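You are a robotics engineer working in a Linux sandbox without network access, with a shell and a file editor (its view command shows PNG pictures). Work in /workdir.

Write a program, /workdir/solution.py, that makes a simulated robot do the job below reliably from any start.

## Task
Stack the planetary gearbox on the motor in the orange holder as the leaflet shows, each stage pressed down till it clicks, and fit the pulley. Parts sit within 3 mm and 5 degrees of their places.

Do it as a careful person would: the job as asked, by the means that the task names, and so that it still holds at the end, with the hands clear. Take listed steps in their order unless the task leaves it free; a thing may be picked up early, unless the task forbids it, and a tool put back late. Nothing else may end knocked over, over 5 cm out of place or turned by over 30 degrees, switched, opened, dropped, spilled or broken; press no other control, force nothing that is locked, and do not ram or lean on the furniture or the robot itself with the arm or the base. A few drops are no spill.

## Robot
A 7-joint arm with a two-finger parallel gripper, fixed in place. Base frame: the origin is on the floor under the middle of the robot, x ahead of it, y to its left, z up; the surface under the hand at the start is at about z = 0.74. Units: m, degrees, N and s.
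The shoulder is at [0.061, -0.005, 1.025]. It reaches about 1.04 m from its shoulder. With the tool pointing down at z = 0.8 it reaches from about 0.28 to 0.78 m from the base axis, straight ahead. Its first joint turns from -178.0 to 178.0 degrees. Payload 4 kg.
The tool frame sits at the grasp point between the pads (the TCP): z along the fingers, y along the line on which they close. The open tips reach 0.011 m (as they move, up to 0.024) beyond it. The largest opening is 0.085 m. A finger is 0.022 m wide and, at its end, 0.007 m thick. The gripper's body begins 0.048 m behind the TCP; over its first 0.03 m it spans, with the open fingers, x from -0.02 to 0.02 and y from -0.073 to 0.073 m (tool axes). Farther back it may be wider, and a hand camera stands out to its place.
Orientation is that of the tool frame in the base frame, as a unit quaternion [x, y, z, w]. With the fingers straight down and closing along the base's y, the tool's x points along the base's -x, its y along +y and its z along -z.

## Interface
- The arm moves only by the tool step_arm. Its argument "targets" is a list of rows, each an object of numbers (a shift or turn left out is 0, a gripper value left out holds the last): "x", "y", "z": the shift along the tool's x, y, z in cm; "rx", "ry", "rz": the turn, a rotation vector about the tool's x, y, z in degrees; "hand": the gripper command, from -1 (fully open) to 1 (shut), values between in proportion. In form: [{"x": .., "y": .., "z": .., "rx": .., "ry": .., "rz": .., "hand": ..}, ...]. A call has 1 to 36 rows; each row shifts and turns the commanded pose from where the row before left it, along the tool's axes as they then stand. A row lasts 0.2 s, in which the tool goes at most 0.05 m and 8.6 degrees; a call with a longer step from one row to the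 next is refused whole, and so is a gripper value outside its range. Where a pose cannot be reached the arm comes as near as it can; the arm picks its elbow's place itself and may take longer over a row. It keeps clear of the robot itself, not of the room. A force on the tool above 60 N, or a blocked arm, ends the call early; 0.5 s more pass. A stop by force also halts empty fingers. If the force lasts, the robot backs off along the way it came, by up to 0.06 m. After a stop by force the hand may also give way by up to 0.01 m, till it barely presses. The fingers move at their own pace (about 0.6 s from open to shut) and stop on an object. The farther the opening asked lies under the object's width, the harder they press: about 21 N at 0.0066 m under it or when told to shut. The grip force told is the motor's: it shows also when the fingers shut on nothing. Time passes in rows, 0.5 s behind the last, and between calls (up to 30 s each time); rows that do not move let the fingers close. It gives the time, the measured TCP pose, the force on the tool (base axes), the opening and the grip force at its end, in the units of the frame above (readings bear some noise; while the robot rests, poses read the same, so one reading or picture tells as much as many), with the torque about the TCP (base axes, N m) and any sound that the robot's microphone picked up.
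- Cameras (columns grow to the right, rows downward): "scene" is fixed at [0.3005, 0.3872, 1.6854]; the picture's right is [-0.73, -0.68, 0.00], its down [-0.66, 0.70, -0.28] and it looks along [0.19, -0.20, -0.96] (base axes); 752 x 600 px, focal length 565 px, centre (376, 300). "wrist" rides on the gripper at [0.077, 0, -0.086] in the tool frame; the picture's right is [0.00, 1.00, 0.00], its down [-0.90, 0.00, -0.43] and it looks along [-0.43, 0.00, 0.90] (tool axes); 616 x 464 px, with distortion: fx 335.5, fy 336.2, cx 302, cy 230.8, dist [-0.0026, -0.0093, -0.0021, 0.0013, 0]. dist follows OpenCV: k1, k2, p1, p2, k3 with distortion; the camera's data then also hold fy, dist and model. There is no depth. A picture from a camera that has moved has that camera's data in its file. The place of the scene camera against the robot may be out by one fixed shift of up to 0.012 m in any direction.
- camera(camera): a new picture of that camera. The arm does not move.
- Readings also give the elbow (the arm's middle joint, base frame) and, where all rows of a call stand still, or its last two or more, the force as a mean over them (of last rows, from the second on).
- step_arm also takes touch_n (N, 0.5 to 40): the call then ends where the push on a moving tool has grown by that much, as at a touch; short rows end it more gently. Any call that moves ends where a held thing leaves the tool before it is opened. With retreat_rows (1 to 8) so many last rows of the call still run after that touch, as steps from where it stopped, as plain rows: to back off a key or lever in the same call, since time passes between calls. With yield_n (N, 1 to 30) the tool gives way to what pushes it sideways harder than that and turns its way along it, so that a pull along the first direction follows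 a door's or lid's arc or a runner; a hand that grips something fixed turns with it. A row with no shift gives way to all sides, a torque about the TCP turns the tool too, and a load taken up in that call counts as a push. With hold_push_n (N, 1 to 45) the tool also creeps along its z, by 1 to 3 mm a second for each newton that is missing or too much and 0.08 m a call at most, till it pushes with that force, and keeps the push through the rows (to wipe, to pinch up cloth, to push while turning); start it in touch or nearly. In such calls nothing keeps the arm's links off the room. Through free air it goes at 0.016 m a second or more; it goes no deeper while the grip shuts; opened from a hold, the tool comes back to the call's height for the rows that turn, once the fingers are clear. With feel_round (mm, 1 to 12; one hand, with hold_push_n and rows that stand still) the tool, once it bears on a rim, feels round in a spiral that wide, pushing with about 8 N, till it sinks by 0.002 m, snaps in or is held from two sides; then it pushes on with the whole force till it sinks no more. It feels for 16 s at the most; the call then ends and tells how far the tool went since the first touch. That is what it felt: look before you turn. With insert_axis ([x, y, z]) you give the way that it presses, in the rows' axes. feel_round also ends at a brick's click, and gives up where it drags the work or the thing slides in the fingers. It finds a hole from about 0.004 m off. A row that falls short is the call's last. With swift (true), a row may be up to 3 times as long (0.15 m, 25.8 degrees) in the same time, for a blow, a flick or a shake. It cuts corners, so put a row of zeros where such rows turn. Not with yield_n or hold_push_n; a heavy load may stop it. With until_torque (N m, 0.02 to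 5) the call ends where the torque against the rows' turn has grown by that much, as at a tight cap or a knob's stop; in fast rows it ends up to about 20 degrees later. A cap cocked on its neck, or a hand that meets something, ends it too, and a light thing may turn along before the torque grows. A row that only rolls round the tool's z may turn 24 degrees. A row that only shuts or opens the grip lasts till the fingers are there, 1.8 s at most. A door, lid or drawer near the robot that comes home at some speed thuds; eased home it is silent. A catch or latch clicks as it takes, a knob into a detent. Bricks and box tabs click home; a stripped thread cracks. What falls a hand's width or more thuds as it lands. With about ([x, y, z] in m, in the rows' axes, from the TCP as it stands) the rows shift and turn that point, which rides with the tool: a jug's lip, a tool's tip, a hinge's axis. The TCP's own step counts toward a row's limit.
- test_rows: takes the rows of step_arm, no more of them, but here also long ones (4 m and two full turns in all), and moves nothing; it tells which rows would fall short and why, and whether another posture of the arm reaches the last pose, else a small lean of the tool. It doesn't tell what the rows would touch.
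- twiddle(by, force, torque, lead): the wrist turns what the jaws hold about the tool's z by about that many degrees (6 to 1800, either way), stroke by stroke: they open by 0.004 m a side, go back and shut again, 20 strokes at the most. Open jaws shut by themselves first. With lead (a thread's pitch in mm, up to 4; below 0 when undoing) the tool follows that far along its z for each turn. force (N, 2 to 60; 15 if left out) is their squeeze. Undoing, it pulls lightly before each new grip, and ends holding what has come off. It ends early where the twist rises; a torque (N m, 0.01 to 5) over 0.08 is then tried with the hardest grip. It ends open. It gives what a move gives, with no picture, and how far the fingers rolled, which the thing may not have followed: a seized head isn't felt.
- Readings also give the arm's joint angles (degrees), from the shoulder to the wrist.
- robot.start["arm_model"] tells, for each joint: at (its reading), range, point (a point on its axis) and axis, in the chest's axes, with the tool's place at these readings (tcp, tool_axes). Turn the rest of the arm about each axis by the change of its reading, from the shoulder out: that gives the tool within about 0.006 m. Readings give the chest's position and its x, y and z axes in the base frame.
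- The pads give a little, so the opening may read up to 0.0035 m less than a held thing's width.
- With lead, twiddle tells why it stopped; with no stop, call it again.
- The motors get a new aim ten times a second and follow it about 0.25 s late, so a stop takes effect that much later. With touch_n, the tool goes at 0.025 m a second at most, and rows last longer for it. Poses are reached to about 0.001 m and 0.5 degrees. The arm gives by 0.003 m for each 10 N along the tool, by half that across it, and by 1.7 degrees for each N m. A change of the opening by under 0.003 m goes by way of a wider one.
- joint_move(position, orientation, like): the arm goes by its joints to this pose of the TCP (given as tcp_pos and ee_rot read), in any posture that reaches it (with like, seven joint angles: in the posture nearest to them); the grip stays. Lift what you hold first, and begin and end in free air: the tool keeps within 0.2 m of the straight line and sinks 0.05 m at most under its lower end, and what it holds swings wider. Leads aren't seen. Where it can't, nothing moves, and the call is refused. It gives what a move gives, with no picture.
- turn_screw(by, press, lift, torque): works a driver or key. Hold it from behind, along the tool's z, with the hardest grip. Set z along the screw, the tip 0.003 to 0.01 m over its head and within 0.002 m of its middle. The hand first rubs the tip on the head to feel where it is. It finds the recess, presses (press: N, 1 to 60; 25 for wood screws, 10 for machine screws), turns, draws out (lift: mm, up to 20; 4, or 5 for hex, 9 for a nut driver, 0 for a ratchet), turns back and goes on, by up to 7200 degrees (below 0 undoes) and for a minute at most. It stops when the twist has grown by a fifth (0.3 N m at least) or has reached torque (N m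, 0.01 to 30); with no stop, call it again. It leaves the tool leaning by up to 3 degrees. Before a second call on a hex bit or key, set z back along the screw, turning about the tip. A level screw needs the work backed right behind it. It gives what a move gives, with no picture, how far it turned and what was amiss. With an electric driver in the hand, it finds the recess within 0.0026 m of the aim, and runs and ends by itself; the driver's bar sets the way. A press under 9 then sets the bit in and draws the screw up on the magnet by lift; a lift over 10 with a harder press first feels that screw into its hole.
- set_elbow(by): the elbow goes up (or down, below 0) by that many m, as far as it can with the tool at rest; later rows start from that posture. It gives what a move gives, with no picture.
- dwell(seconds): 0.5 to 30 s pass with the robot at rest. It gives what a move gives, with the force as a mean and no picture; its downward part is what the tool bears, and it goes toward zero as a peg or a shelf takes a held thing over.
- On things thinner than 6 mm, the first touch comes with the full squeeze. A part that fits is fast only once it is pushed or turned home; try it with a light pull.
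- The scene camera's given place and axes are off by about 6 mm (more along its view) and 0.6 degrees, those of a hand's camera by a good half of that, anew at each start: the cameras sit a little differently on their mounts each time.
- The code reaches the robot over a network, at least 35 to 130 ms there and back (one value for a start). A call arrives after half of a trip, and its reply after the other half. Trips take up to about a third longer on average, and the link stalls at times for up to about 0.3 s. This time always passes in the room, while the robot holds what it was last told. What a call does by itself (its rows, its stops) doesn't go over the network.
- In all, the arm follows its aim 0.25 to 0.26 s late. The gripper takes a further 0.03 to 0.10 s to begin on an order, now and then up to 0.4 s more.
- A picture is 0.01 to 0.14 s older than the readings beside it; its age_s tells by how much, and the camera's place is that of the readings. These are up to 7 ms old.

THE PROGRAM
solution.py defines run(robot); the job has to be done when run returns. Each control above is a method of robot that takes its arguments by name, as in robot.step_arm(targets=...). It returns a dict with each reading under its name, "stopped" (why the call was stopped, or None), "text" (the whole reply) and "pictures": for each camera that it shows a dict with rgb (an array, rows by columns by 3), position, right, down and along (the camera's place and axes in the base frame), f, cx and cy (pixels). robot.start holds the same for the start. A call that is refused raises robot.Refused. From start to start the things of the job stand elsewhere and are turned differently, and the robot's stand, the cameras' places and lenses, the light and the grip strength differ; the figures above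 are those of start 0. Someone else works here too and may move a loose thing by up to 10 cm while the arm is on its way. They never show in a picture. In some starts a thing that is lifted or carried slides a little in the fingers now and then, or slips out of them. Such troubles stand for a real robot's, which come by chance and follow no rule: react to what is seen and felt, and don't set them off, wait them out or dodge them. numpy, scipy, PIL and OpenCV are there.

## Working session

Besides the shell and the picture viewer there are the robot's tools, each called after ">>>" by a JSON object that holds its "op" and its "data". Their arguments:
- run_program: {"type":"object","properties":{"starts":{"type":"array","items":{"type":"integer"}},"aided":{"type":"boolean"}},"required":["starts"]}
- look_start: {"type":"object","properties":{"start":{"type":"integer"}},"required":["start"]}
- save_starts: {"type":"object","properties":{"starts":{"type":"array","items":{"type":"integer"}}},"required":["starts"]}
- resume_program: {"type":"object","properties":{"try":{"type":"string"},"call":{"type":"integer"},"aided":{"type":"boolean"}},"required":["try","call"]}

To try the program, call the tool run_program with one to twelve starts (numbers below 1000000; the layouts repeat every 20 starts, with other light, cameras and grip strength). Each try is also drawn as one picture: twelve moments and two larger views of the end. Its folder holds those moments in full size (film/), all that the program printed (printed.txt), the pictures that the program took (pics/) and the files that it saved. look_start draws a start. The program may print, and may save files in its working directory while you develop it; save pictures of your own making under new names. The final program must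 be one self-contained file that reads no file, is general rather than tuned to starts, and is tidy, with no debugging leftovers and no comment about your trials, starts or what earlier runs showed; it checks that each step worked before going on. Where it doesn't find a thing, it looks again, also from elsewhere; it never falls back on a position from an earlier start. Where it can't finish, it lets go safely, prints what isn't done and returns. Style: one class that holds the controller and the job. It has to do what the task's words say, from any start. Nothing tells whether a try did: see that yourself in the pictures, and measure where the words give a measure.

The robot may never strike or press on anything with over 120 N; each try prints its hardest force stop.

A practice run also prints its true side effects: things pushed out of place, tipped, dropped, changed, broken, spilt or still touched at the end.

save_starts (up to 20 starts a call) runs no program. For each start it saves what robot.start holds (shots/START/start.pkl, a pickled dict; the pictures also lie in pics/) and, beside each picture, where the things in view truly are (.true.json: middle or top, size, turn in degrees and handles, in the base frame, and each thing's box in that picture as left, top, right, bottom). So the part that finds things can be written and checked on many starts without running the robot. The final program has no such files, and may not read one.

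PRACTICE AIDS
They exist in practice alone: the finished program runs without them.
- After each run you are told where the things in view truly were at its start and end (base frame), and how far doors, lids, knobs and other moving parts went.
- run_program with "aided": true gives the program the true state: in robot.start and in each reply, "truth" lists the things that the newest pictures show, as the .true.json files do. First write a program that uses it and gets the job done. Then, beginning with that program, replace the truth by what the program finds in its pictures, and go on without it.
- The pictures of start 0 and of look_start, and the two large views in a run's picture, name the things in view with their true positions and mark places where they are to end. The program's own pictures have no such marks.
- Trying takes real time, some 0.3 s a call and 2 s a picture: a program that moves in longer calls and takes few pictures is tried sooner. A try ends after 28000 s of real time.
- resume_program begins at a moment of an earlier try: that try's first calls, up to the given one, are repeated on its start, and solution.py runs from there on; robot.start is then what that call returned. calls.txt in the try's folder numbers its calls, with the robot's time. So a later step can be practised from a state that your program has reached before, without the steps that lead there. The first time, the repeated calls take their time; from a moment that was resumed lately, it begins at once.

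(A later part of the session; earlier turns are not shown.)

```bash
cd /workdir && cat src/job.py
```

```text
# ---------------------------------------------------------------- hand and arm

ORDER = ("blue stage", "red stage", "output stage", "pulley")
LOOSE = ORDER + ("green stage",)
TABLE_GUESS = 0.74
SHOULDER = np.array([0.06, 0.0, 1.025])
ARM_REACH, ARM_INNER, WRIST_TO_TCP = 0.725, 0.24, 0.31
FULL_OPENING = 0.085
GAP = 0.016
LOOKOUT = 0.35
ATTEMPTS = 5
FREE_ROWS, ROWS_OVER_PART = 272, 220
BESIDE = pose([-0.05, 0, 0])
RISE = {"blue stage": 0.0200, "red stage": 0.0203, "output stage": 0.0203, "pulley": 0.0210}
ENTRY = {"blue stage": PIN, "red stage": PIN, "output stage": PIN, "pulley": SHAFT - 0.003}
CROWN = {"blue stage": PIN, "red stage": PIN, "green stage": PIN, "output stage": SHAFT, "pulley": 0.0}
CALIBRATION_VIEWS = ((120, 0.06, 0.05, (0, 0)), (70, 0.09, 0.02, (18, 0)), (30, 0.05, 0.04, (0, 0)),
                     (0, 0.09, 0.04, (0, -15)), (-60, 0.06, 0.05, (0, 0)), (-70, 0.09, 0.02, (-18, 0)),
                     (-130, 0.05, 0.04, (0, 0)))
FLIP = np.diag([1.0, -1.0, -1.0, 1.0])


def tool_down(position, heading):
    """The tool pointing down, with its camera side towards heading."""
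    return pose(position, heading) @ FLIP


def azimuth(position):
    return np.degrees(np.arctan2(position[1] - SHOULDER[1], position[0] - SHOULDER[0]))


def roll_of(tool):
    """The last joint's angle for a tool that points down, with the elbow up."""
    return wrap(yaw_of(tool) - azimuth(tool[:3, 3]))


def roll_cost(tool):
    """The room that is worth giving up to spare the last joint this roll."""
    roll = abs(roll_of(tool))
    return 2e-5 * roll + 3e-4 * max(0, roll - 135) + (roll > 165)


def in_reach(tool):
    """The tool's pose, drawn in or pushed out from the shoulder as far as the arm's reach asks."""
    wrist = tool[:3, 3] - WRIST_TO_TCP * tool[:3, 2] - SHOULDER
    radius = norm(wrist[:2])
    allowed = np.clip(radius, ARM_INNER, np.sqrt(max(ARM_REACH ** 2 - wrist[2] ** 2, ARM_INNER ** 2)))
    return pose(np.r_[wrist[:2] * (allowed / radius - 1), 0]) @ tool


def tip_reach(opening):
    """How far the finger tips reach beyond the TCP."""
    return 0.05715 * np.sqrt(1 - (opening / 0.1143 - 0.087) ** 2) - 0.0330


def box_points(xs, ys, zs, step=0.012):
    axes = [np.linspace(a, b, int(np.ceil(abs(b - a) / step)) + 1) for a, b in (xs, ys, zs)]
    return np.stack(np.meshgrid(*axes), -1).reshape(-1, 3)


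def hand_points(opening):
    """Points that fill the fingers, the gripper and its camera, in the tool's frame."""
    inner, tip = opening / 2, tip_reach(opening)
    finger = np.vstack([box_points((-0.011, 0.011), (inner, inner + 0.008), (tip - 0.038, tip), 0.008),
                        box_points((-0.016, 0.016), (inner, inner + 0.027), (-0.048, tip - 0.038)),
                        box_points((-0.02, 0.02), (0, 0.064 + 0.11 * opening), (-0.095, -0.048))])
    body = [[0.045 * np.cos(a), 0.045 * np.sin(a), z] for a in np.arange(16) * np.pi / 8
            for z in np.arange(-0.085, -0.3, -0.02)]
    return np.vstack([finger, finger * [1, -1, 1], body,
                      box_points((0.06, 0.105), (-0.018, 0.018), (-0.12, -0.074), 0.02),
                      box_points((0.04, 0.08), (-0.047, 0.047), (-0.19, -0.14), 0.025),
                      box_points((-0.07, -0.04), (-0.018, 0.018), (-0.15, -0.10), 0.02)])


def block_distance(points, top, half, corner):
    """Distance of points from an upright block with round corners that reaches down from the pose top."""
    local = apply(inv(top), points)
    beyond = np.abs(local[..., :2]) - (half - corner)
    sideways = norm(np.maximum(beyond, 0), axis=-1) + np.minimum(beyond.max(-1), 0) - corner
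    return np.maximum(sideways, local[..., 2])


def leaflet_distance(points, leaflet):
    x, y, z = np.moveaxis(apply(inv(leaflet), points), -1, 0)
    front = z * LEAFLET_SLOPE[1] - y * LEAFLET_SLOPE[2]
    return np.max([front, np.abs(x) - LEAFLET_HALF, z - LEAFLET_LENGTH * LEAFLET_SLOPE[2], y - 0.2], axis=0)


def line(start, end, step, turn):
    """Poses along the straight way from start to end, at most step and turn apart."""
    shift, rotation = end[:3, 3] - start[:3, 3], twist_of(inv(start) @ end)[3:]
    count = int(np.ceil(max(norm(shift) / step, np.degrees(norm(rotation)) / turn, 1e-9)))
    return [pose(shift * t) @ start @ nudge(np.r_[0, 0, 0, rotation * t]) for t in np.arange(1, count + 1) / count]


def sweep(start, end, step, turn):
    """Like line, but round the shoulder, and turning the way that keeps the last joint in its range."""
    def polar(T):
        return np.array([norm(T[:2, 3] - SHOULDER[:2]), azimuth(T[:3, 3]), T[2, 3], roll_of(T)])

    def lean(T):
        return twist_of(inv(tool_down(T[:3, 3], yaw_of(T))) @ T)

    a, b = polar(start), polar(end)
    length = norm([b[0] - a[0], np.radians(b[1] - a[1]) * max(a[0], b[0]), b[2] - a[2]])
    angle = abs(b[1] + b[3] - a[1] - a[3]) + np.degrees(norm(lean(end) - lean(start)))
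    count = int(np.ceil(max(length / step, angle / turn, 1e-9)))
    poses = []
    for t in np.arange(1, count + 1) / count:
        radius, around, z, roll = a + t * (b - a)
        position = apply(pose([*SHOULDER[:2], z], around), np.array([radius, 0, 0]))
        poses.append(tool_down(position, around + roll) @ nudge(lean(start) + t * (lean(end) - lean(start))))
    return poses


class Trouble(Exception):
    """A step did not work."""


class GearboxJob:
    """Finds the parts, stacks them on the motor and checks each one."""

    def __init__(self, robot):
        self.robot = robot
        self.sounds = []
        self.read(robot.start)
        self.mount = np.eye(4)
        self.table = TABLE_GUESS
        self.motor = self.leaflet = None
        self.parts = {}
        self.fitted = []
        self.held = self.grip = self.home = None

    # ------------------------------------------------------------------ motion

    def listen(self, reply):
        for text in reply.get("text", "").splitlines():
            if text.startswith("heard:"):
                self.sounds += text[len("heard:"):].replace(",", " ").split()
        return reply

    def read(self, reply):
        self.tool = pose(reply["tcp_pos"])
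        self.tool[:3, :3] = Rotation.from_quat(reply["ee_rot"]).as_matrix()
        self.opening = reply["width"]
        return self.listen(reply)

    def step(self, rows, **options):
        return self.read(self.robot.step_arm(targets=rows, **options))["stopped"]

    def follow(self, poses, **options):
        """Runs through the poses and comes to rest; gives why it was stopped, or None."""
        rows, last = [], self.tool
        for T in poses:
            twist = twist_of(inv(last) @ T)
            values = np.r_[100 * twist[:3], np.degrees(twist[3:])]
            rows.append({key: float(value) for key, value in zip(("x", "y", "z", "rx", "ry", "rz"), values)})
            last = T
        rows += [{}] * 2
        for first in range(0, len(rows), 36):
            stopped = self.step(rows[first:first + 36], **options)
            if stopped:
                return stopped
        return None

    def glide(self, target, step=0.015, **options):
        """Goes straight to the target; a stop on the way is trouble."""
        stopped = self.follow(line(self.tool, target, step, 5), **options)
        if stopped:
            raise Trouble(stopped)

    def touch(self, target, force, step=0.001):
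        """Goes slowly towards the target until it meets that force, and tells if it did."""
        return bool(self.follow(line(self.tool, target, step, 5), touch_n=force))

    def lift(self, height, step=0.01):
        self.glide(in_reach(above(self.tool, height)), step)

    def miss(self, target):
        """How far the tool is off the target: sideways, along its axis and in angle."""
        twist = twist_of(inv(target) @ self.tool)
        return norm(twist[:2]), abs(twist[2]), np.degrees(norm(twist[3:]))

    def settle(self, target, within, tries=4):
        """Corrects the tool's pose until it is within that distance of the target, sideways."""
        for _ in range(tries):
            sideways, along, angle = self.miss(target)
            if sideways < within and along < 0.001 and angle < 0.6:
                break
            self.glide(target, 0.006)

    def open_to(self, opening):
        self.step([{"hand": float(np.clip(1 - 2 * opening / FULL_OPENING, -1, 1))}])

    def stack_top(self):
        """Pose of the top face of the uppermost part that is fitted, or of the motor."""
        return above(self.motor, sum(RISE[name] for name in self.fitted))

    def clearance(self, tools, opening, ignore=()):
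        """The least distance between the hand, with what it holds, and the things around."""
        points = hand_points(opening)
        if self.held:
            half = MODELS[self.held]["width"] / 2
            points = np.vstack([points, apply(self.grip, box_points((-half, half), (-half, half), (-0.02, 0)))])
        points = np.array([apply(T, points) for T in tools])
        blocks = [(above(T, CROWN[name]), MODELS[name]["width"] / 2, 0.021 if name == "pulley" else 0.006)
                  for name, T in self.parts.items() if name not in ignore]
        if self.motor is not None and "stack" not in ignore:
            foot = above(self.motor, -MODELS["motor"]["height"])
            blocks += [(above(foot, 0.047), 0.039, 0.039), (above(self.stack_top(), PIN), 0.033, 0.033)]
            blocks += [(foot @ pose([side, 0, 0.01]), 0.011, 0.0) for side in (-0.05, 0.05)]
            if self.fitted[-1:] == ["output stage"]:
                blocks.append((above(self.stack_top(), SHAFT), 0.008, 0.008))
        distances = [block_distance(points, *block).min() for block in blocks]
        if self.leaflet is not None:
            distances.append(leaflet_distance(points, self.leaflet).min())
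        return min(distances, default=1.0)

    def route(self, target, height, step):
        """The way up to that height, across, and down to the target."""
        up, over = (in_reach(above(T, max(0, height - T[2, 3]))) for T in (self.tool, target))
        rise = line(self.tool, up, step, 7) if height > self.tool[2, 3] + 0.001 else []
        sink = line(over, target, step, 7) if height > target[2, 3] + 0.001 else []
        across = [in_reach(T) for T in sweep(up if rise else self.tool, over if sink else target, step, 7)]
        return rise, across, sink

    def travel(self, target):
        """Goes to the target by the lowest way that keeps clear of everything."""
        margin = min(0.02, self.clearance([self.tool], self.opening), self.clearance([target], self.opening)) - 0.002
        for height in self.table + np.arange(0.06, LOOKOUT + 0.03, 0.02):
            if self.clearance(self.route(target, height, 0.012)[1], self.opening) > margin:
                break
        stopped = self.follow(sum(self.route(target, height, 0.025 if self.held else 0.035), []))
        if stopped or self.miss(target)[0] > 0.02:
            raise Trouble(stopped or "the arm fell short of its aim")

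    def take_posture(self, target):
        """Brings the arm above the leaflet's height, and then to the target with the elbow up."""
        self.lift(max(0, self.table + LOOKOUT + 0.02 - self.tool[2, 3]), 0.03)
        like = [azimuth(target[:3, 3]), 30, 0, 55, 0, 95, roll_of(target)]
        try:
            self.read(self.robot.joint_move(position=target[:3, 3].tolist(), like=[float(a) for a in like],
                                            orientation=Rotation.from_matrix(target[:3, :3]).as_quat().tolist()))
        except self.robot.Refused:
            self.travel(target)

    # ----------------------------------------------------------------- looking

    def look(self, rows=None, camera="wrist"):
        return make_view(self.listen(self.robot.camera(camera=camera))["pictures"][camera], rows)

    def table_view(self):
        return without_leaflet(self.look(FREE_ROWS), self.leaflet, self.mount)

    def view_pose(self, point, heading, height, ahead, lean=(0, 0), room=0.008):
        """A tool pose that has point that far ahead of the TCP, on the camera's side, and at least
        that far below it."""
        target = tool_down(point, heading) @ nudge(np.radians([0, 0, 0, *lean, 0])) @ pose([-ahead, 0, -height])
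        while self.clearance([in_reach(target)], self.opening) < room:
            target = above(target, 0.01)
        return in_reach(target)

    def lookout(self, place, roll):
        return in_reach(tool_down([*place[:2], self.table + LOOKOUT], azimuth(place) + roll))

    def note_parts(self, view, centre, radius, names):
        """Notes the poses of those named parts that the view shows upright on the table, and gives their names."""
        seen = []
        for name in names:
            found = detect(view, name, [*centre[:2], self.table + MODELS[name]["height"]], radius, self.mount)
            if found and found[0][0] > MODELS[name]["sure"]:
                self.parts[name] = found[0][1]
                seen.append(name)
        return seen

    def survey(self):
        """Finds the motor, the leaflet and the loose parts from above, and gives the views."""
        scene = make_view(self.robot.start["pictures"]["scene"])
        places = orange_places(scene, self.table + 0.03)[:2] + [apply(pose(SHOULDER, a), [0.5, 0, 0]) for a in (0, -45, 45, -90, 90)]
        for place in places:
            self.take_posture(self.lookout(place, 0))
            views = [self.look(FREE_ROWS)]
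            found = [item for holder in orange_places(views[0], self.table + 0.03)[:2]
                     for item in detect(views[0], "motor", [*holder[:2], self.table + MODELS["motor"]["height"]], 0.06,
                                        self.mount, UPRIGHT * [1, 1, 0.03, 1, 1, 1]) if item[0] > MODELS["motor"]["sure"]]
            if found:
                break
        else:
            raise Trouble("the motor in the orange holder was not found")
        self.motor = max(found, key=lambda item: item[0])[1]
        for roll in (-50, 50):
            self.travel(self.lookout(self.motor[:3, 3], roll))
            views.append(self.look(FREE_ROWS))
        self.leaflet, _ = find_leaflet([scene] + views, np.r_[self.motor[:2, 3], self.table])
        for view in views:
            self.note_parts(without_leaflet(view, self.leaflet, self.mount), self.motor[:3, 3], 0.42,
                            [name for name in LOOSE if name not in self.parts])
        return views

    def calibrate(self, views):
        """Views the motor from all round to learn how the camera sits on the hand, and the motor's exact pose."""
        centre = self.motor[:3, 3]
        for roll, height, ahead, lean in CALIBRATION_VIEWS:
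            self.travel(self.view_pose(centre, azimuth(centre) + roll, height, ahead, lean, 0.02))
            views.append(self.look(FREE_ROWS))
        names = ["motor", *self.parts]
        poses, self.mount, shares = fit(views, [MODELS[name] for name in names], [self.motor, *self.parts.values()],
                                        self.mount, UPRIGHT, np.r_[[0.004] * 3, [0.007] * 3], (12, 8, 6, 4, 3, 2, 2, 2))
        if np.median(shares[0]) < 0.55:
            raise Trouble("the views of the motor do not agree")
        self.parts = dict(zip(names[1:], poses[1:]))
        self.motor, _ = keyed(views[-len(CALIBRATION_VIEWS):], "motor", poses[0], self.mount)
        self.table = self.motor[2, 3] - MODELS["motor"]["height"]

    def find(self, name):
        """Seeks a loose part from above, first where it was last, and notes the others on the way."""
        centre = self.motor[:3, 3]
        stands = [(self.parts.pop(name)[:3, 3], 0)] if name in self.parts else []
        stands += [(centre, roll) for roll in (0, -80, 80)]
        stands += [(apply(self.leaflet, [x, y, 0]), roll) for x in (-0.25, 0.25) for y, roll in ((-0.1, 0), (-0.3, 60))]
        for place, roll in stands:
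            self.travel(self.lookout(place, roll))
            if name in self.note_parts(self.table_view(), place, 0.35, self.loose()):
                return
        raise Trouble(f"the {name} was not found")

    def loose(self):
        return [name for name in LOOSE if name not in self.fitted]

    # ----------------------------------------------------------------- picking

    def grasp_for(self, name):
        """The tool pose with the most room for taking the part."""
        model, part = MODELS[name], self.parts[name]
        place = [*part[:2, 3], self.table + 0.004 + tip_reach(model["width"])]

        def merit(grasp):
            room = self.clearance([above(grasp, z) for z in (0, 0.02, 0.04, 0.06)], model["width"] + GAP, [name])
            return min(room, 0.02) - roll_cost(grasp)

        turns = range(0, 360, 15 if name == "pulley" else 90)
        return max((tool_down(place, yaw_of(part) + turn) for turn in turns), key=merit)

    def close_view(self, name, height, ahead):
        """Looks at a loose part from near by, and notes its pose and those of its neighbours."""
        centre = self.parts[name][:3, 3]
        self.travel(self.view_pose(centre, yaw_of(self.grasp_for(name)), height, ahead))
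        view = self.table_view()
        if name not in self.note_parts(view, centre, 0.15, self.loose()):
            raise Trouble(f"the {name} is not where it was")
        return view

    def pick(self, name):
        model = MODELS[name]
        self.open_to(model["width"] + GAP)
        views = [self.close_view(name, 0.07, 0.055), self.close_view(name, 0.055, 0.02)]
        self.parts[name], clarity = keyed(views[1:], name, self.parts[name], self.mount)
        if clarity < 0.25:
            raise Trouble(f"the turn of the {name} is not clear")
        grasp = self.grasp_for(name)
        self.travel(in_reach(above(grasp, 0.03)))
        self.settle(in_reach(above(grasp, 0.03)), 0.0015)
        self.glide(grasp, 0.005, touch_n=6)
        self.settle(grasp, 0.001)
        if self.miss(grasp)[0] > 0.005 or self.locate(self.look(), name, self.parts[name], 0.003, ON_TABLE) is None:
            raise Trouble(f"the {name} is not between the fingers")
        self.open_to(0)
        if abs(self.opening - model["width"]) > 0.004:
            raise Trouble(f"the fingers missed the {name}")
        self.held, self.home, self.grip = name, self.parts[name], inv(self.tool) @ self.parts.pop(name)
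        self.lift(0.035, 0.008)

    def locate(self, view, name, T, within, freedom, heights=(0,)):
        """The pose that the view shows of a part expected near the pose T, or None."""
        near = spread(within, 0.001)
        T = search([view], MODELS[name], [above(S, z) for S in shifted(T, near, near, [0]) for z in heights], self.mount)
        (T,), _, shares = fit([view], [MODELS[name]], [T], self.mount, freedom)
        return T if shares[0, 0] > 0.6 else None

    def measure_grip(self, view):
        """Measures how the held part sits between the fingers."""
        model = MODELS[self.held]
        slides = [nudge(np.r_[x, 0, z, 0, np.radians(lean), 0]) @ self.grip
                  for x in spread(0.008, 0.001) for z in spread(0.008, 0.001) for lean in spread(9, 3)]
        T = search([view], model, [self.tool @ T for T in slides], self.mount)
        (T,), _, shares = fit([view], [model], [T], self.mount, np.array([0.01, 0.01, 0.01, 0.1, 0.1, 0.2]))
        if shares[0, 0] < 0.6:
            raise Trouble(f"the {self.held} does not sit in the fingers as it should")
        self.grip = inv(self.tool) @ T

    def let_go(self):
        self.open_to(MODELS[self.held]["width"] + GAP)
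        self.held = None

    def put_back(self):
        """Sets the held part down where it was taken."""
        name, target = self.held, self.home @ inv(self.grip)
        self.travel(in_reach(above(target, 0.02)))
        self.touch(above(target, -0.005), 4, 0.002)
        self.let_go()
        self.parts[name] = self.home

    # ----------------------------------------------------------------- fitting

    def seat_for(self, name):
        """The pose in which the held part belongs: of its like turns the handiest."""
        def merit(seat):
            tool = above(seat, 0.03) @ inv(self.grip)
            return min(self.clearance([tool, tool @ BESIDE], self.opening, ["stack"]), 0.02) - roll_cost(tool)

        turns = range(0, 360, 60 if name == "pulley" else 180)
        return max((self.stack_top() @ pose([0, 0, RISE[name]], turn) for turn in turns), key=merit)

    def present(self, name):
        """Holds the part beside the stack, measures both in one view and gives the part's seat."""
        self.travel(above(self.seat_for(name), ENTRY[name] + 0.02) @ inv(self.grip) @ BESIDE)
        view = self.look()
        self.measure_grip(view)
        top = self.locate(dict(view, rgb=view["rgb"][:ROWS_OVER_PART]), ["motor", *self.fitted][-1], self.stack_top(), 0.004, ON_TABLE)
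        if top is None:
            raise Trouble("the top of the stack is not where it was")
        self.motor = pose([*top[:2, 3], self.motor[2, 3]], yaw_of(top))
        return self.seat_for(name)

    def engage(self, name):
        """Lowers the held part until the pins or the shaft are well inside it, but not home.
        Where it comes down on their tips, it is lifted and tried a little to the side."""
        entry = ENTRY[name]
        for attempt in range(16):
            if attempt % 8 == 0:
                seat = self.present(name)
                self.travel(above(seat, entry + 0.008) @ inv(self.grip))
            self.measure_grip(self.look())
            aim = seat @ pose([0, 0, 0], 137.5 * attempt) @ pose([0.0003 * np.sqrt(max(attempt - 2, 0)), 0, 0], -137.5 * attempt)
            self.settle(above(aim, entry + 0.002) @ inv(self.grip), 0.0004)
            self.glide(above(aim, entry - 0.0035) @ inv(self.grip), 0.002)
            if name == "pulley":
                self.touch(above(aim, 0.005) @ inv(self.grip), 4, 0.002)
            if (self.tool @ self.grip)[2, 3] - seat[2, 3] < entry - (0.007 if name == "pulley" else 0.0024):
                return seat
            self.lift(0.006)
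        raise Trouble(f"the {name} does not go on")

    def inspect(self, name, seat, play):
        """Checks from above that the part stands level over its seat, at most play above it."""
        self.open_to(MODELS[name]["width"] + GAP)
        self.glide(self.view_pose(seat[:3, 3], yaw_of(self.tool), CROWN[name] + 0.04, 0.0, room=0) @ pose([0, 0, 0]))
        T = self.locate(self.look(), name, seat, 0.002, FREE, np.arange(0, play, 0.001))
        if T is None:
            raise Trouble(f"the {name} is not on the stack")
        off = twist_of(inv(seat) @ T)
        if norm(off[:2]) > 0.003 or abs(off[2]) > play or np.degrees(norm(off[3:5])) > 5:
            raise Trouble(f"the {name} sits askew on the stack")
        return T

    def press(self, name, seat):
        """Presses the part home with the finger tips: a stage in its middle, till it clicks;
        the pulley on both sides of the shaft."""
        self.open_to(0.018 if name == "pulley" else 0)
        home = tool_down(above(seat, CROWN[name] + tip_reach(self.opening))[:3, 3], yaw_of(self.tool))
        self.settle(above(home, 0.012 if name == "pulley" else 0.007), 0.0015)
        for force in (8, 15, 25):
            self.touch(above(home, -0.012), force)
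            if self.tool[2, 3] - home[2, 3] < 0.002 and (name == "pulley" or "snap" in self.sounds):
                break
        else:
            raise Trouble(f"the {name} does not go home")
        self.lift(0.015)

    def fit_part(self, name):
        if name not in self.parts:
            self.find(name)
        self.pick(name)
        self.sounds.clear()
        seat = self.engage(name)
        self.let_go()
        self.inspect(name, seat, 0.02 if name == "pulley" else 0.005)
        self.press(name, seat)
        self.inspect(name, seat, 0.003)
        self.fitted.append(name)

    def recover(self, name):
        """Frees the hand after a step that did not work, and looks for the part anew."""
        if self.held and abs(self.opening - MODELS[self.held]["width"]) < 0.004:
            self.lift(0.03)
            self.put_back()
        elif self.held:
            self.parts[name] = pose([*self.tool[:2, 3], self.table + MODELS[name]["height"]])
            self.let_go()
        self.open_to(MODELS[name]["width"] + GAP)
        self.lift(0.04)
        self.find(name)

    def run(self):
        try:
            self.calibrate(self.survey())
            for name in ORDER:
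                for attempt in range(ATTEMPTS):
                    try:
                        if attempt:
                            self.recover(name)
                        self.fit_part(name)
                        break
                    except Trouble as trouble:
                        print(f"Trouble with the {name}: {trouble}")
                else:
                    break
        except (Trouble, self.robot.Refused) as trouble:
            print(f"Stopped: {trouble}")
        self.lift(0.08, 0.03)
        missing = [name for name in ORDER if name not in self.fitted]
        print("Not fitted: " + ", ".join(missing) if missing else "The gearbox is stacked and the pulley is fitted.")
```

```bash
cd /workdir && cat src/vis.py
```

```text
import itertools

import cv2
import numpy as np
from numpy.linalg import inv, norm
from scipy.spatial.transform import Rotation

# Units are metres, degrees and newtons; twists hold radians. Poses are 4x4 matrices.

# ------------------------------------------------------------------ geometry


def pose(position, yaw=0.0):
    """Pose of an upright frame."""
    c, s = np.cos(np.radians(yaw)), np.sin(np.radians(yaw))
    return np.array([[c, -s, 0, position[0]], [s, c, 0, position[1]], [0, 0, 1, position[2]], [0, 0, 0, 1.0]])


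def nudge(twist):
    """Pose made of a shift and a rotation vector."""
    T = np.eye(4)
    T[:3, :3] = Rotation.from_rotvec(twist[3:]).as_matrix()
    T[:3, 3] = twist[:3]
    return T


def twist_of(T):
    return np.r_[T[:3, 3], Rotation.from_matrix(T[:3, :3]).as_rotvec()]


def above(T, height):
    return pose([0, 0, height]) @ T


def apply(T, points):
    return np.asarray(points) @ T[:3, :3].T + T[:3, 3]


def yaw_of(T):
    return np.degrees(np.arctan2(T[1, 0], T[0, 0]))


def wrap(angle, period=360.0):
    return (angle + period / 2) % period - period / 2


def spread(limit, step):
    return np.arange(-round(limit / step), round(limit / step) + 1) * step


# -------------------------------------------------------------------- models
# A part's frame sits in the middle of its top face. An edge is a row of point (3),
# normal (3, pointing off the face) and, where a side wall hangs below it, how much lower
# its rounding makes it look from that side.


def circle_edges(radius, z=0.0, outward=1, wall=0, count=40):
    a = np.linspace(0, 2 * np.pi, count, endpoint=False)
    n = np.c_[np.cos(a), np.sin(a), 0 * a]
    return np.c_[n * radius + [0, 0, z], n * outward, np.full(count, wall)]


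def polygon_edges(sides, apothem, half_length, z=0.0, outward=1, wall=0, count=15):
    t = np.linspace(-half_length, half_length, count)
    side = np.c_[t, 0 * t + apothem, 0 * t + z]
    turns = [pose([0, 0, 0], 360.0 * k / sides) for k in range(sides)]
    return np.vstack([np.c_[apply(T, side), np.tile(T[:3, 1] * outward, (count, 1)), np.full(count, wall)]
                      for T in turns])


def plate_edges(half=0.0249, corner=0.006, wall=0.0006):
    arcs = circle_edges(corner, wall=wall, count=16)[np.arange(16) % 4 > 0]
    arcs[:, :2] += np.sign(arcs[:, :2]) * (half - corner)
    return np.vstack([polygon_edges(4, half, half - corner, wall=wall), arcs])


LEAFLET_HALF, LEAFLET_LENGTH = 0.21, 0.297
LEAFLET_SLOPE = np.array([0, 0.45, 0.893])


def leaflet_edges():
    """The leaflet's frame sits in the middle of its lower edge, with y to the back."""
    across, up = np.array([1.0, 0, 0]), LEAFLET_SLOPE
    rows = [[*(t * across), *-up, 0] for t in spread(0.2, 0.02)]
    rows += [[*(s * LEAFLET_HALF * across + t * up), *(s * across), 0]
             for s in (-1, 1) for t in np.linspace(0.02, 0.28, 8)]
    return np.array(rows)


def whiteness(r, g, b):
    return np.minimum(np.minimum(r, g), b)


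def stage_model(signal):
    edges = np.vstack([plate_edges(), circle_edges(0.0203, 0.0002, outward=-1), circle_edges(0.0186, 0.0002)])
    return dict(edges=edges, posts=PINS, signal=signal, rings=[(0, 0.024, 1), (0.036, 0.042, -1)],
                height=0.020, width=0.050, period=90, sure=0.65)


# posts: x, y, radius and height of what stands on the face; signal: what sets the face off
# from its surroundings; rings: a round pattern of that signal (from radius, to radius, weight).
PIN_OFFSET, PIN, SHAFT = 0.0177, 0.007, 0.028
PINS = [(PIN_OFFSET, PIN_OFFSET, 0.0028, PIN), (-PIN_OFFSET, -PIN_OFFSET, 0.0028, PIN), (0, 0, 0.007, PIN)]
MODELS = {
    "motor": dict(edges=plate_edges(), posts=PINS, signal=whiteness, rings=[(0.009, 0.023, 1), (0.036, 0.042, -1)],
                  height=0.080, width=0.050, period=90, sure=0.55),
    "blue stage": stage_model(lambda r, g, b: b - (r + g) / 2),
    "red stage": stage_model(lambda r, g, b: r - g - np.abs(g - b)),
    "green stage": stage_model(lambda r, g, b: g - (r + b) / 2),
    "output stage": dict(edges=np.vstack([plate_edges(), circle_edges(0.0114, 0.0029, outward=-1)]),
                         posts=[(0, 0, 0.0078, SHAFT)], signal=whiteness,
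                         rings=[(0, 0.011, -0.4), (0.015, 0.024, 1), (0.036, 0.042, -0.6)],
                         height=0.020, width=0.050, period=90, sure=0.65),
    "pulley": dict(edges=np.vstack([circle_edges(0.021, wall=0.0002, count=60),
                                    polygon_edges(6, 0.0063, 0.0028, outward=-1, count=7)]),
                   posts=[], signal=lambda r, g, b: np.minimum(r, g),
                   rings=[(0, 0.005, -0.5), (0.009, 0.019, 1), (0.024, 0.030, -0.5)],
                   height=0.018, width=0.042, period=60, sure=0.75),
}
LEAFLET = dict(edges=leaflet_edges(), signal=whiteness)

# -------------------------------------------------------------------- vision
# mount is the correction of the camera's given pose, in the camera's own frame.


def make_view(picture, rows=None):
    """A picture with its colour cast taken out, cut to its upper rows, and its camera's data."""
    rgb = picture["rgb"].astype(np.float32)
    pixels = rgb[::4, ::4].reshape(-1, 3) + 1
    cast = np.median(pixels / pixels.mean(1, keepdims=True), axis=0)
    T = pose(picture["position"])
    T[:3, :3] = Rotation.from_matrix(np.c_[picture["right"], picture["down"], picture["along"]]).as_matrix()
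    return dict(rgb=cv2.GaussianBlur(rgb / cast, (0, 0), 0.6)[:rows], T=T,
                f=np.array([picture["f"], picture.get("fy", picture["f"])]),
                c=np.array([picture["cx"], picture["cy"]]), dist=np.array(picture.get("dist", np.zeros(5))))


def project(view, points):
    """Pixels of points given in the camera's frame."""
    depth = np.maximum(points[..., 2], 1e-3)
    x, y = np.clip(points[..., 0] / depth, -1.5, 1.5), np.clip(points[..., 1] / depth, -1.5, 1.5)
    k1, k2, p1, p2, k3 = view["dist"]
    r = x * x + y * y
    g = 1 + r * (k1 + r * (k2 + r * k3))
    xy = np.stack([x * g + 2 * p1 * x * y + p2 * (r + 2 * x * x), y * g + p1 * (r + 2 * y * y) + 2 * p2 * x * y], -1)
    return xy * view["f"] + view["c"]


def sample(image, pixels):
    """Image values at pixels (of any shape); NaN outside the picture."""
    flat = pixels.reshape(-1, 2).astype(np.float32)
    grid = np.pad(flat, ((0, 512 - len(flat) % 512), (0, 0))).reshape(-1, 512, 2)
    values = cv2.remap(image, grid, None, cv2.INTER_LINEAR, borderValue=(np.nan,) * 4)
    return values.reshape(-1, *image.shape[2:])[:len(flat)].reshape(pixels.shape[:-1] + image.shape[2:])


def signal_of(view, model):
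    return model["signal"](*cv2.split(view["rgb"]))


def contrast(views, model, poses, mount, gap):
    """For each pose, how much the face's signal falls across the model's edges."""
    edges, poses = model["edges"], np.asarray(poses)
    probes = np.vstack([edges[:, :3] - gap * edges[:, 3:6], edges[:, :3] + gap * edges[:, 3:6]])
    score = np.zeros(len(poses))
    for view in views:
        signal = signal_of(view, model)
        for first in range(0, len(poses), 2000):
            C = inv(view["T"] @ mount) @ poses[first:first + 2000]
            values = sample(signal, project(view, probes @ C[:, :3, :3].transpose(0, 2, 1) + C[:, None, :3, 3]))
            fall = np.nan_to_num(values[:, :len(edges)] - values[:, len(edges):])
            score[first:first + 2000] += np.tanh(fall / 60).mean(1)
    return score / len(views)


def search(views, model, poses, mount, gap=0.001):
    return poses[int(np.argmax(contrast(views, model, poses, mount, gap)))]


def shifted(T, xs, ys, yaws):
    return [T @ pose([x, y, 0], yaw) for x, y, yaw in itertools.product(xs, ys, yaws)]


def blobs(view, model, centre, radius, mount, count=4):
    """The places round centre, at its height, that look most like the model's round pattern."""
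    cell = 0.0015
    axis = spread(radius + 0.042, cell)
    grid = np.stack([*np.meshgrid(axis, axis), np.zeros((len(axis),) * 2)], -1) + centre
    plan = sample(signal_of(view, model), project(view, apply(inv(view["T"] @ mount), grid)))
    seen = np.isfinite(plan)
    if not seen.any():
        return []
    r = np.hypot(*np.meshgrid(spread(0.042, cell), spread(0.042, cell)))
    masks = [((r >= low) & (r <= high), weight) for low, high, weight in model["rings"]]
    kernel = sum(weight * mask / mask.sum() for mask, weight in masks)
    response = cv2.filter2D(np.where(seen, plan, np.median(plan[seen])), -1, kernel)
    response[~seen | (norm(grid - centre, axis=2) > radius)] = 0
    peaks = np.argwhere((response == cv2.dilate(response, np.ones((21, 21)))) & (response > 12))
    return [grid[i, j] for i, j in sorted(peaks, key=lambda p: -response[p[0], p[1]])[:count]]


def visible_edges(model, in_camera):
    """The model's edges that are neither behind a post nor blurred into their own side wall."""
    edges = model["edges"]
    ray = inv(in_camera)[:3, 3] - edges[:, :3]
    facing = (ray * edges[:, 3:6]).sum(1) / norm(ray, axis=1)
    keep = (edges[:, 6] == 0) | (facing < 0.01) | (facing > 0.14)
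    for x, y, radius, height in model["posts"]:
        run = ray[:, :2] * ((height - edges[:, 2]) / ray[:, 2])[:, None]
        to_post = np.array([x, y]) - edges[:, :2]
        along = np.clip((to_post * run).sum(1) / ((run * run).sum(1) + 1e-12), 0, 1)
        keep &= norm(to_post - along[:, None] * run, axis=1) > radius
    edges = edges - np.outer(edges[:, 6] * (facing > 0.14), [0, 0, 1, 0, 0, 0, 0])
    return edges[keep]


def face_colour(view, model, in_camera):
    edges = model["edges"]
    colours = sample(view["rgb"], project(view, apply(in_camera, edges[:, :3] - 0.002 * edges[:, 3:6])))
    colours = colours[np.isfinite(colours[:, 0])]
    return np.median(colours, axis=0) if len(colours) else np.zeros(3, np.float32)


def measure_edges(view, model, in_camera, reach):
    """Seeks each edge within reach pixels. For those found it gives the model point, the
    pixels that it crosses per metre along the camera's axes, and its offset in pixels;
    last comes the share of the edges that lie where the model has them."""
    edges = visible_edges(model, in_camera)
    points = apply(in_camera, edges[:, :3])
    normals = edges[:, 3:6] @ in_camera[:3, :3].T
    pixels = project(view, points)
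    tangent = project(view, points + 1e-4 * np.cross(in_camera[:3, 2], normals)) - pixels
    across = np.c_[tangent[:, 1], -tangent[:, 0]] / (norm(tangent, axis=1)[:, None] + 1e-12)
    across *= np.sign(((project(view, points + 1e-4 * normals) - pixels) * across).sum(1))[:, None]
    steps = spread(reach + 1, 0.25)
    profile = sample(view["rgb"], pixels[:, None] + steps[:, None] * across[:, None])
    unlike = np.nan_to_num(norm(profile - face_colour(view, model, in_camera), axis=2))
    rise, steps = unlike[:, 6:] - unlike[:, :-6], steps[3:-3]
    best = (rise * np.exp(-0.5 * (steps / reach) ** 2)).argmax(1)
    strength = rise[np.arange(len(best)), best]
    peak = np.clip(rise - 0.6 * strength[:, None], 0, None) * (np.abs(steps - steps[best][:, None]) < 1.6)
    offset = (peak * steps).sum(1) / (peak.sum(1) + 1e-9)
    found = (strength > 12) & (np.abs(steps[best]) < reach) & np.isfinite(profile).all((1, 2))
    scaled = across * view["f"]
    slopes = np.c_[scaled, -(scaled * points[:, :2]).sum(1) / points[:, 2]] / points[:, 2:]
    return edges[found, :3], slopes[found], offset[found], np.mean(found & (np.abs(offset) < 1.0))


UPRIGHT = np.array([0.1, 0.1, 0.1, 1e-6, 1e-6, 1])
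ON_TABLE = np.array([0.1, 0.1, 3e-4, 1e-6, 1e-6, 1])
FREE = np.array([0.1, 0.1, 0.1, 1, 1, 1])
FIXED = np.full(6, 1e-7)


def fit(views, models, poses, mount, freedom, mount_freedom=FIXED, reaches=(4, 3, 2, 2, 2)):
    """Fits the poses of parts, and the camera's mount, to the edges in the views. A freedom is
    the spread of a twist. Each part also has a swell: the pixels by which blur and glare widen
    its face. Gives the poses, the mount and, by part and view, the share of edges in place."""
    start = [*poses, mount]
    now = list(start)
    prior = np.concatenate([np.r_[0.3 / freedom, 1.0]] * len(poses) + [0.3 / mount_freedom]) ** 2
    for reach in reaches:
        J, error, shares = [], [], np.zeros((len(poses), len(views)))
        for (i, model), (k, view) in itertools.product(enumerate(models), enumerate(views)):
            in_camera = inv(view["T"] @ now[-1]) @ now[i]
            points, slopes, offsets, shares[i, k] = measure_edges(view, model, in_camera, reach)
            if len(views) == 1 or shares[i, k] > 0.5 or (reach > 2 and len(points) > 0.4 * len(model["edges"])):
                local = slopes @ in_camera[:3, :3]
                rows = np.zeros((len(points), len(prior)))
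                rows[:, 7 * i:7 * i + 7] = np.c_[local, np.cross(points, local), np.ones(len(points))]
                rows[:, -6:] = -np.c_[slopes, np.cross(apply(in_camera, points), slopes)]
                J.append(rows)
                error.append(-offsets)
        if not J:
            break
        J, error, step = np.vstack(J), np.concatenate(error), np.zeros(len(prior))
        moved = np.concatenate([np.r_[twist_of(inv(a) @ b), 0] for a, b in zip(start, now)])[:-1]
        for _ in range(6):
            weighted = J.T * 0.2 / (1 + ((error + J @ step) / (0.25 * reach)) ** 2)
            step = -np.linalg.solve(weighted @ J + np.diag(prior), weighted @ error + prior * moved)
        now = [T @ nudge(step[7 * i:7 * i + 6]) for i, T in enumerate(now)]
    return now[:-1], now[-1], shares


def gradients(view, T, mount, radius):
    """The brightness gradients, as complex numbers, on a disc round the pose T."""
    x, y = np.meshgrid(spread(radius, 0.0002), spread(radius, 0.0002))
    patch = sample(view["rgb"], project(view, apply(inv(view["T"] @ mount) @ T, np.dstack([x, y, 0 * x]))))
    along_y, along_x = np.gradient(patch.mean(2))
    return np.nan_to_num(along_x + 1j * along_y)[np.hypot(x, y) < radius]


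def keyed(views, name, T, mount):
    """Of a square part's two quarter turns, the one that its pins or its hex shaft show,
    and how clearly they show it, from 0 to 1."""
    if name == "pulley":
        return T, 1.0
    if name == "output stage":
        found = np.concatenate([gradients(view, T @ pose([0, 0, SHAFT]), mount, 0.006) for view in views])
        votes = -np.cos(6 * np.angle(found))
    else:
        discs = [(gradients(view, T @ pose([x * PIN_OFFSET, y * PIN_OFFSET, 0.004]), mount, 0.003), x * y)
                 for view, x, y in itertools.product(views, (-1, 1), (-1, 1))]
        found = np.concatenate([disc for disc, _ in discs])
        votes = np.concatenate([np.full(len(disc), vote) for disc, vote in discs])
    verdict = np.average(votes, weights=np.abs(found) ** 2 + 1e-9)
    return (T if verdict > 0 else T @ pose([0, 0, 0], 90)), abs(verdict)


def detect(view, name, centre, radius, mount, freedom=ON_TABLE):
    """The likely poses of the named part round centre, each with its score, best first."""
    model, found = MODELS[name], []
    for place in blobs(view, model, np.asarray(centre, float), radius, mount):
        near = spread(0.0045, 0.0015)
        T = search([view], model, shifted(pose(place), near, near, np.arange(0, model["period"], 6)), mount)
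        (T,), _, shares = fit([view], [model], [T], mount, freedom, reaches=(3, 2, 2))
        score = min(shares[0, 0], 2.5 * contrast([view], model, [T], mount, 0.001)[0])
        found.append((score, T))
    return sorted(found, key=lambda item: -item[0])


def orange_places(view, height):
    """Where things of the holder's colour and size stand at that height, likeliest first."""
    hue, saturation, value = cv2.split(cv2.cvtColor(view["rgb"] / 255, cv2.COLOR_RGB2HSV))
    mask = ((hue > 12) & (hue < 32) & (saturation > 0.6) & (value > 0.3)).astype(np.uint8)
    count, labels, stats, centres = cv2.connectedComponentsWithStats(cv2.morphologyEx(mask, cv2.MORPH_OPEN, None))
    found = []
    for k in range(1, count):
        ray = view["T"][:3, :3] @ np.r_[(centres[k] - view["c"]) / view["f"], 1]
        depth = (height - view["T"][2, 3]) / min(ray[2], -1e-6)
        area, place = stats[k, cv2.CC_STAT_AREA] * (depth / view["f"][0]) ** 2, view["T"][:3, 3] + depth * ray
        if 2e-4 < area < 0.01 and 0.2 < norm(place[:2]) < 0.9:
            found.append((min(area, 0.002) * (saturation * value)[labels == k].mean() ** 2, place))
    return [place for _, place in sorted(found, key=lambda item: -item[0])]


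def find_leaflet(views, foot):
    """The pose of the leaflet that stands somewhere behind foot, and its score."""
    outward = np.degrees(np.arctan2(foot[1], foot[0]))
    poses = [T for yaw in outward - 90 + spread(88, 4)
             for T in shifted(pose(foot, yaw), spread(0.3, 0.025), np.arange(0.04, 0.3, 0.012), [0])]
    T = search(views, LEAFLET, poses, np.eye(4), 0.015)
    T = search(views, LEAFLET, shifted(T, spread(0.024, 0.004), spread(0.012, 0.003), spread(4, 1)), np.eye(4), 0.006)
    return T, contrast(views, LEAFLET, [T], np.eye(4), 0.012)[0]


def without_leaflet(view, leaflet, mount):
    """The view with the leaflet's drawings blanked out."""
    corners = np.array([[x, 0, 0] + t * LEAFLET_SLOPE for x in spread(0.19, 0.095) for t in (0.02, 0.1, 0.2, 0.29)])
    corners = apply(inv(view["T"] @ mount) @ leaflet, corners)
    pixels = project(view, corners[corners[:, 2] > 0.02]).astype(np.int32)
    rgb = view["rgb"].copy()
    if len(pixels) > 2:
        cv2.fillConvexPoly(rgb, cv2.convexHull(pixels), (np.nan,) * 3)
    return dict(view, rgb=rgb)
```

```bash
cd /workdir && cat src/dev.py src/trace.py src/end.py w/dev.sh; cat w/mont.py; cat w/tools.py; ls runs/016_start2; cat runs/016_start2/printed.txt | head -60
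```

```text
# ======================= DEV ONLY
import pickle, traceback
np.set_printoptions(precision=2, suppress=True, linewidth=170)
class Spy:
    def __init__(s, robot):
        s.r = robot; s.start = robot.start; s.Refused = robot.Refused; s.log = []; s.last = robot.start; s.truth = {}; s.n = 0; s.quiet = False; s.job = None
        s.eat(robot.start)
    def eat(s, r):
        for x in r.get('truth') or []: s.truth[x['name']] = x
    def __getattr__(s, name):
        def f(**kw):
            r = getattr(s.r, name)(**kw); s.eat(r); s.n += 1
            if name == 'camera':
                j = s.job
                st = sys._getframe(1); names = []
                while st is not None and len(names) < 4: names.append(st.f_code.co_name); st = st.f_back
                s.log.append((names[1] + '/' + names[2], dict(pictures=r['pictures'], truth=r.get('truth'), tool=j.tool.copy(), mount=j.mount.copy(), held=j.held,
                    grip=getattr(j, 'grip', None), motor=j.motor, parts=dict(j.parts), fitted=list(j.fitted), leaflet=j.leaflet, table=j.table, n=s.n, width=j.opening)))
            elif 'text' in r:
                extra = [l for l in r['text'].split('\n') if not l.startswith(('t:', 'tcp_pos', 'ee_rot', 'force', 'mean force', 'wrist_torque', 'width', 'finger_force', 'joint', 'elbow', 'chest'))]
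                if s.quiet: extra = [l for l in extra if 'heard' in l]
                if extra: print('   [%d t=%.1f]' % (s.n, r.get('t', -1)), ' | '.join(extra))
            return r
        return f
import sys
import sys, time
DEG = np.array([1e3,1e3,1e3,57.3,57.3,57.3])
class DevJob(GearboxJob):
    def read(s, r): s.reply = r; return super().read(r)
    def say(s, *a): print('%3d %5.1f' % (s.robot.n, s.reply['t']), *a)
    def tr(s, name):
        k = {'pulley': 'toothed pulley', 'motor': 'arm motor', 'output stage': 'output stage'}.get(name, name.replace(' stage', ' gear stage'))
        x = s.robot.truth.get(k); return x and (x['centre'], x['yaw'], x['tilt'])
    def calibrate(s, v):
        s.say('survey', s.reply['joint angles'], list(s.parts)); super().calibrate(v); s.say('calib', twist_of(s.mount)*1000, round(s.table, 5), s.motor[:2,3]*1000, round(yaw_of(s.motor),1), s.tr('motor'))
    def measure_grip(s, v):
        b = s.grip; super().measure_grip(v)
        d = (s.grip - b)[:3,3]*1000; r = twist_of(s.grip @ inv(b))[3:]*57.3
        if norm(d) > 0.8 or norm(r) > 0.8: s.say(' grip', s.grip[:3,3]*1000, 'moved', d, r)
    def pick(s, name):
        s.say('pick', name); super().pick(name); s.say(' picked roll %.0f force %.0f' % (roll_of(s.tool), s.reply['finger_force']), s.reply['joint angles'])
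    def present(s, name):
        b = s.motor; s.seat = super().present(name); s.say(' present roll %.0f' % roll_of(s.tool), (twist_of(inv(b) @ s.motor)*DEG)[[0,1,5]]); return s.seat
    def lift(s, h, *a):
        if h == 0.006: s.pos('  miss')
        super().lift(h, *a)
    def pos(s, tag):
        R = s.seat[:3,:3].T; s.say(tag, twist_of(inv(s.seat) @ s.tool @ s.grip)*DEG, 'F', R @ s.reply.get('mean force', s.reply['force']))
    def engage(s, name):
        seat = super().engage(name); s.pos('  IN  '); return seat
    def inspect(s, name, seat, play):
        T = super().inspect(name, seat, play); s.say(' inspect', twist_of(inv(seat) @ T)*DEG, s.tr(name)); return T
    def touch(s, target, force, *a):
        r = super().touch(target, force, *a); s.say('  touch', force, r, round((s.tool[2,3] - target[2,3])*1000, 1)); return r
    def recover(s, *a):
        s.say('RECOVER', s.opening, s.tool[:3,3]*1000); return super().recover(*a)
    def find(s, name):
        super().find(name); s.say('found', name, s.parts[name][:3,3]*1000, s.tr(name))
def run(robot):
    spy = Spy(robot); spy.quiet = True; j = DevJob(spy); spy.job = j
    out = []
    import builtins
    class Tee:
        def write(s, t): out.append(t)
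        def flush(s): pass
    real = sys.stdout; sys.stdout = Tee()
    try: j.run()
    except Exception: traceback.print_exc(file=sys.stdout)
    sys.stdout = real; text = ''.join(out); open('trace.txt', 'w').write(text)
    L = text.split('\n')
    print('misses', text.count('miss ['), 'sounds', [l.split('heard: ')[1] for l in L if 'heard: ' in l])
    print('\n'.join(l[:170] for l in L if l.startswith(('Trouble', 'Stopped', 'Not', 'The', 'Trace')) or 'Error' in l))
    pickle.dump(spy.log, open('log.pkl', 'wb'))


def run(robot):
    GearboxJob(robot).run()
cat src/vis.py src/job.py src/dev.py src/trace.py > solution.py
import pickle, sys, numpy as np, cv2
L=pickle.load(open(sys.argv[1],'rb'))
idx=[int(a) for a in sys.argv[2].split(',')] if len(sys.argv)>2 else range(len(L))
cols=int(sys.argv[3]) if len(sys.argv)>3 else 3
ims=[]
for i in idx:
    tag,r=L[i]
    p=r['pictures'] if 'pictures' in r else {'w':r}
    p=list(p.values())[0]
    im=cv2.resize(p['rgb'][:,:,::-1],(616,464)).copy()
    cv2.putText(im,f'{i} {tag}',(5,20),0,0.6,(0,255,255),2); ims.append(im)
while len(ims)%cols: ims.append(ims[0]*0)
cv2.imwrite('w/z.png',np.vstack([np.hstack(ims[i:i+cols]) for i in range(0,len(ims),cols)]))
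import sys,pickle; sys.path.insert(0,'src')
from vis import *
np.set_printoptions(precision=3,suppress=True,linewidth=160)
def rect(v,mount,P,half=0.035,n=420,z=0):
    g=(np.arange(n)-(n-1)/2)*2*half/n; X=np.stack([*np.meshgrid(g,-g),np.full((n,n),z)],-1)
    return np.nan_to_num(sample(v['rgb'],project(v,apply(inv(v['T']@mount)@P,X)))).clip(0,255).astype(np.uint8)[:,:,::-1].copy()
def overlay(v,model,C,n=420,half=0.04,meas=True):
    c=project(v,C[:3,3]); s=v['f'][0]*half/C[2,3]; k=n/2/s
    M=np.array([[k,0,n/2-k*c[0]],[0,k,n/2-k*c[1]]])
    im=cv2.warpAffine(v['rgb'].clip(0,255).astype(np.uint8)[:,:,::-1],M,(n,n),flags=cv2.INTER_CUBIC).copy()
    e=visible_edges(model,C)
    for p in project(v,apply(C,e[:,:3])): cv2.circle(im,tuple(np.round((M@[*p,1])*16).astype(int)),16,(0,255,0),-1,cv2.LINE_AA,4)
    return im
def grid(ims,cols,name='w/z.png'):
    ims=list(ims)
    while len(ims)%cols: ims.append(ims[0]*0)
    cv2.imwrite(name,np.vstack([np.hstack(ims[i:i+cols]) for i in range(0,len(ims),cols)]))
calls.txt
film
film.png
log.pkl
pics
printed.txt
solution.py
trace.txt
misses 0 sounds ['snap', 'snap', 'thud', 'snap']
Trouble with the blue stage: stopped in row 8: the held thing left the tool; the commanded pose is now the measured one
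Trouble with the output stage: stopped in row 10: the held thing left the tool; the commanded pose is now the measured one
Trouble with the pulley: stopped in row 8: the held thing left the tool; the commanded pose is now the measured one
Trouble with the pulley: stopped in row 7: the held thing left the tool; the commanded pose is now the measured one
The gearbox is stacked and the pulley is fitted.
```

```bash
cd /workdir && cut -c1-220 runs/016_start2/trace.txt | head -230
```

```text
  7  13.5 survey [-71.9, 34.6, -7.5, 50.8, 4.0, 95.1, 47.6] ['blue stage', 'red stage', 'output stage', 'pulley', 'green stage']
 21  40.4 calib [ 1.73 -0.28  4.09 -2.33  6.08 -5.  ] 0.73993 [ 259.32 -509.66] 0.2 ([0.26, -0.51, 0.785], -180.0, 0)
 21  40.4 pick blue stage
 32  64.1  picked roll 58 force 30 [-63.5, 52.1, -9.6, 72.6, 9.3, 56.1, 51.5]
Trouble with the blue stage: stopped in row 8: the held thing left the tool; the commanded pose is now the measured one
 33  66.6 RECOVER 0.0 [ 303.5 -512.3  879.7]
 38  73.9 found blue stage [ 367.03 -508.34  760.03] ([0.368, -0.51, 0.753], -6.0, 0)
 38  73.9 pick blue stage
 49  93.8  picked roll 53 force 31 [-63.3, 52.7, -8.3, 71.1, 7.5, 56.8, 47.8]
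 51  97.4  present roll 73 [ 0.16 -0.08  0.14]
 58 106.6   IN   [-0.13 -0.04  2.58  0.09  0.1  -0.1 ] F [ 0.1   0.29 -1.54]
 62 110.0  inspect [-0.34 -0.3   1.75  0.14  0.6  -0.3 ] ([0.26, -0.51, 0.835], 0.0, 0)
   [65 t=116.4] heard: snap
 65 116.4   touch 8 True 10.9
 69 120.2  inspect [-0.03  0.01  0.65  0.08  0.52 -0.19] ([0.26, -0.51, 0.834], 0.0, 0)
 69 120.2 pick red stage
 80 139.4  picked roll -59 force 29 [-65.7, 48.3, 21.6, 83.4, -20.5, 52.1, -43.6]
 82 146.0  grip [-0.97 -0.12 13.43] moved [-0.98  0.68  9.45] [ 0.05 -1.1  -0.87]
 82 146.0  present roll 74 [ 0.1   0.59 -0.45]
 88 153.7   IN   [-0.25  0.09  1.75  0.16 -0.29 -0.04] F [ 1.4   0.37 -0.17]
 92 157.6  inspect [ 0.03  0.07  1.66  0.21  0.57 -0.31] ([0.26, -0.509, 0.855], 179.0, 0)
   [96 t=165.2] heard: snap
 96 165.2   touch 8 True 11.2
100 169.1  inspect [-0.25  0.34  0.43  0.08  0.52 -0.28] ([0.26, -0.51, 0.854], 179.0, 0)
100 169.1 pick output stage
111 185.8  picked roll 26 force 31 [-83.5, 42.2, 6.4, 93.9, -6.1, 44.1, 31.3]
   [112 t=188.8] heard: thud
Trouble with the output stage: stopped in row 10: the held thing left the tool; the commanded pose is now the measured one
112 188.8 RECOVER 0.0 [ 164.7 -488.5  919. ]
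117 194.7 found output stage [  77.91 -497.48  759.97] ([0.079, -0.497, 0.764], -148.0, 0)
117 194.7 pick output stage
128 211.4  picked roll 31 force 31 [-84.6, 42.2, 5.7, 94.5, -5.7, 43.7, 35.8]
130 215.5  grip [1.05 0.89 3.87] moved [ 0.68  1.   -0.06] [-0.03 -0.88 -0.76]
130 215.5  present roll -23 [ 0.07 -0.12 -0.26]
137 224.6   IN   [0.15 0.28 2.96 0.03 0.11 0.11] F [-1.06  0.88 -0.38]
141 228.4  inspect [ 0.09 -0.23  1.39  0.21 -0.11  0.1 ] ([0.26, -0.51, 0.886], 180.0, 0)
   [144 t=234.9] heard: snap
144 234.9   touch 8 True 12.0
148 238.7  inspect [-0.37 -0.03  0.5   0.18  0.02  0.16] ([0.26, -0.51, 0.885], 180.0, 0)
148 238.7 pick pulley
160 256.4  picked roll -0 force 31 [-51.4, 57.6, 5.6, 58.9, -5.0, 63.9, 2.3]
Trouble with the pulley: stopped in row 8: the held thing left the tool; the commanded pose is now the measured one
161 259.1 RECOVER 0.0 [ 435.3 -513.6  947.9]
166 264.9 found pulley [ 416.98 -530.04  757.93] ([0.418, -0.53, 0.749], -17.0, 0)
166 264.9 pick pulley
Trouble with the pulley: stopped in row 7: the held thing left the tool; the commanded pose is now the measured one
177 281.9 RECOVER 0.0001 [ 417.8 -529.7  800.3]
182 288.7 found pulley [ 418.12 -530.37  757.92] ([0.419, -0.531, 0.749], -18.0, 0)
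182 288.7 pick pulley
192 303.6  picked roll 8 force 31 [-53.8, 58.1, 5.8, 57.5, -5.4, 64.7, 11.0]
194 308.3  grip [0.06 0.86 8.62] moved [0.37 1.2  0.32] [-0.93 -0.94 -0.35]
194 308.3  present roll -24 [-0.01 -0.02  0.12]
202 320.3   touch 4 False 0.6
202 320.3   IN   [ 0.32  0.4   5.55 -0.04  0.16 -0.29] F [-2.3   0.93  2.44]
206 323.6  inspect [-0.38 -1.19  1.75 -0.02  0.65 -0.53] ([0.26, -0.51, 0.893], -60.0, 0)
209 330.5   touch 8 True 12.4
213 334.3  inspect [-0.3  -1.22  1.59  0.32  0.43 -1.06] ([0.26, -0.51, 0.893], -60.0, 0)
The gearbox is stacked and the pulley is fitted.
```

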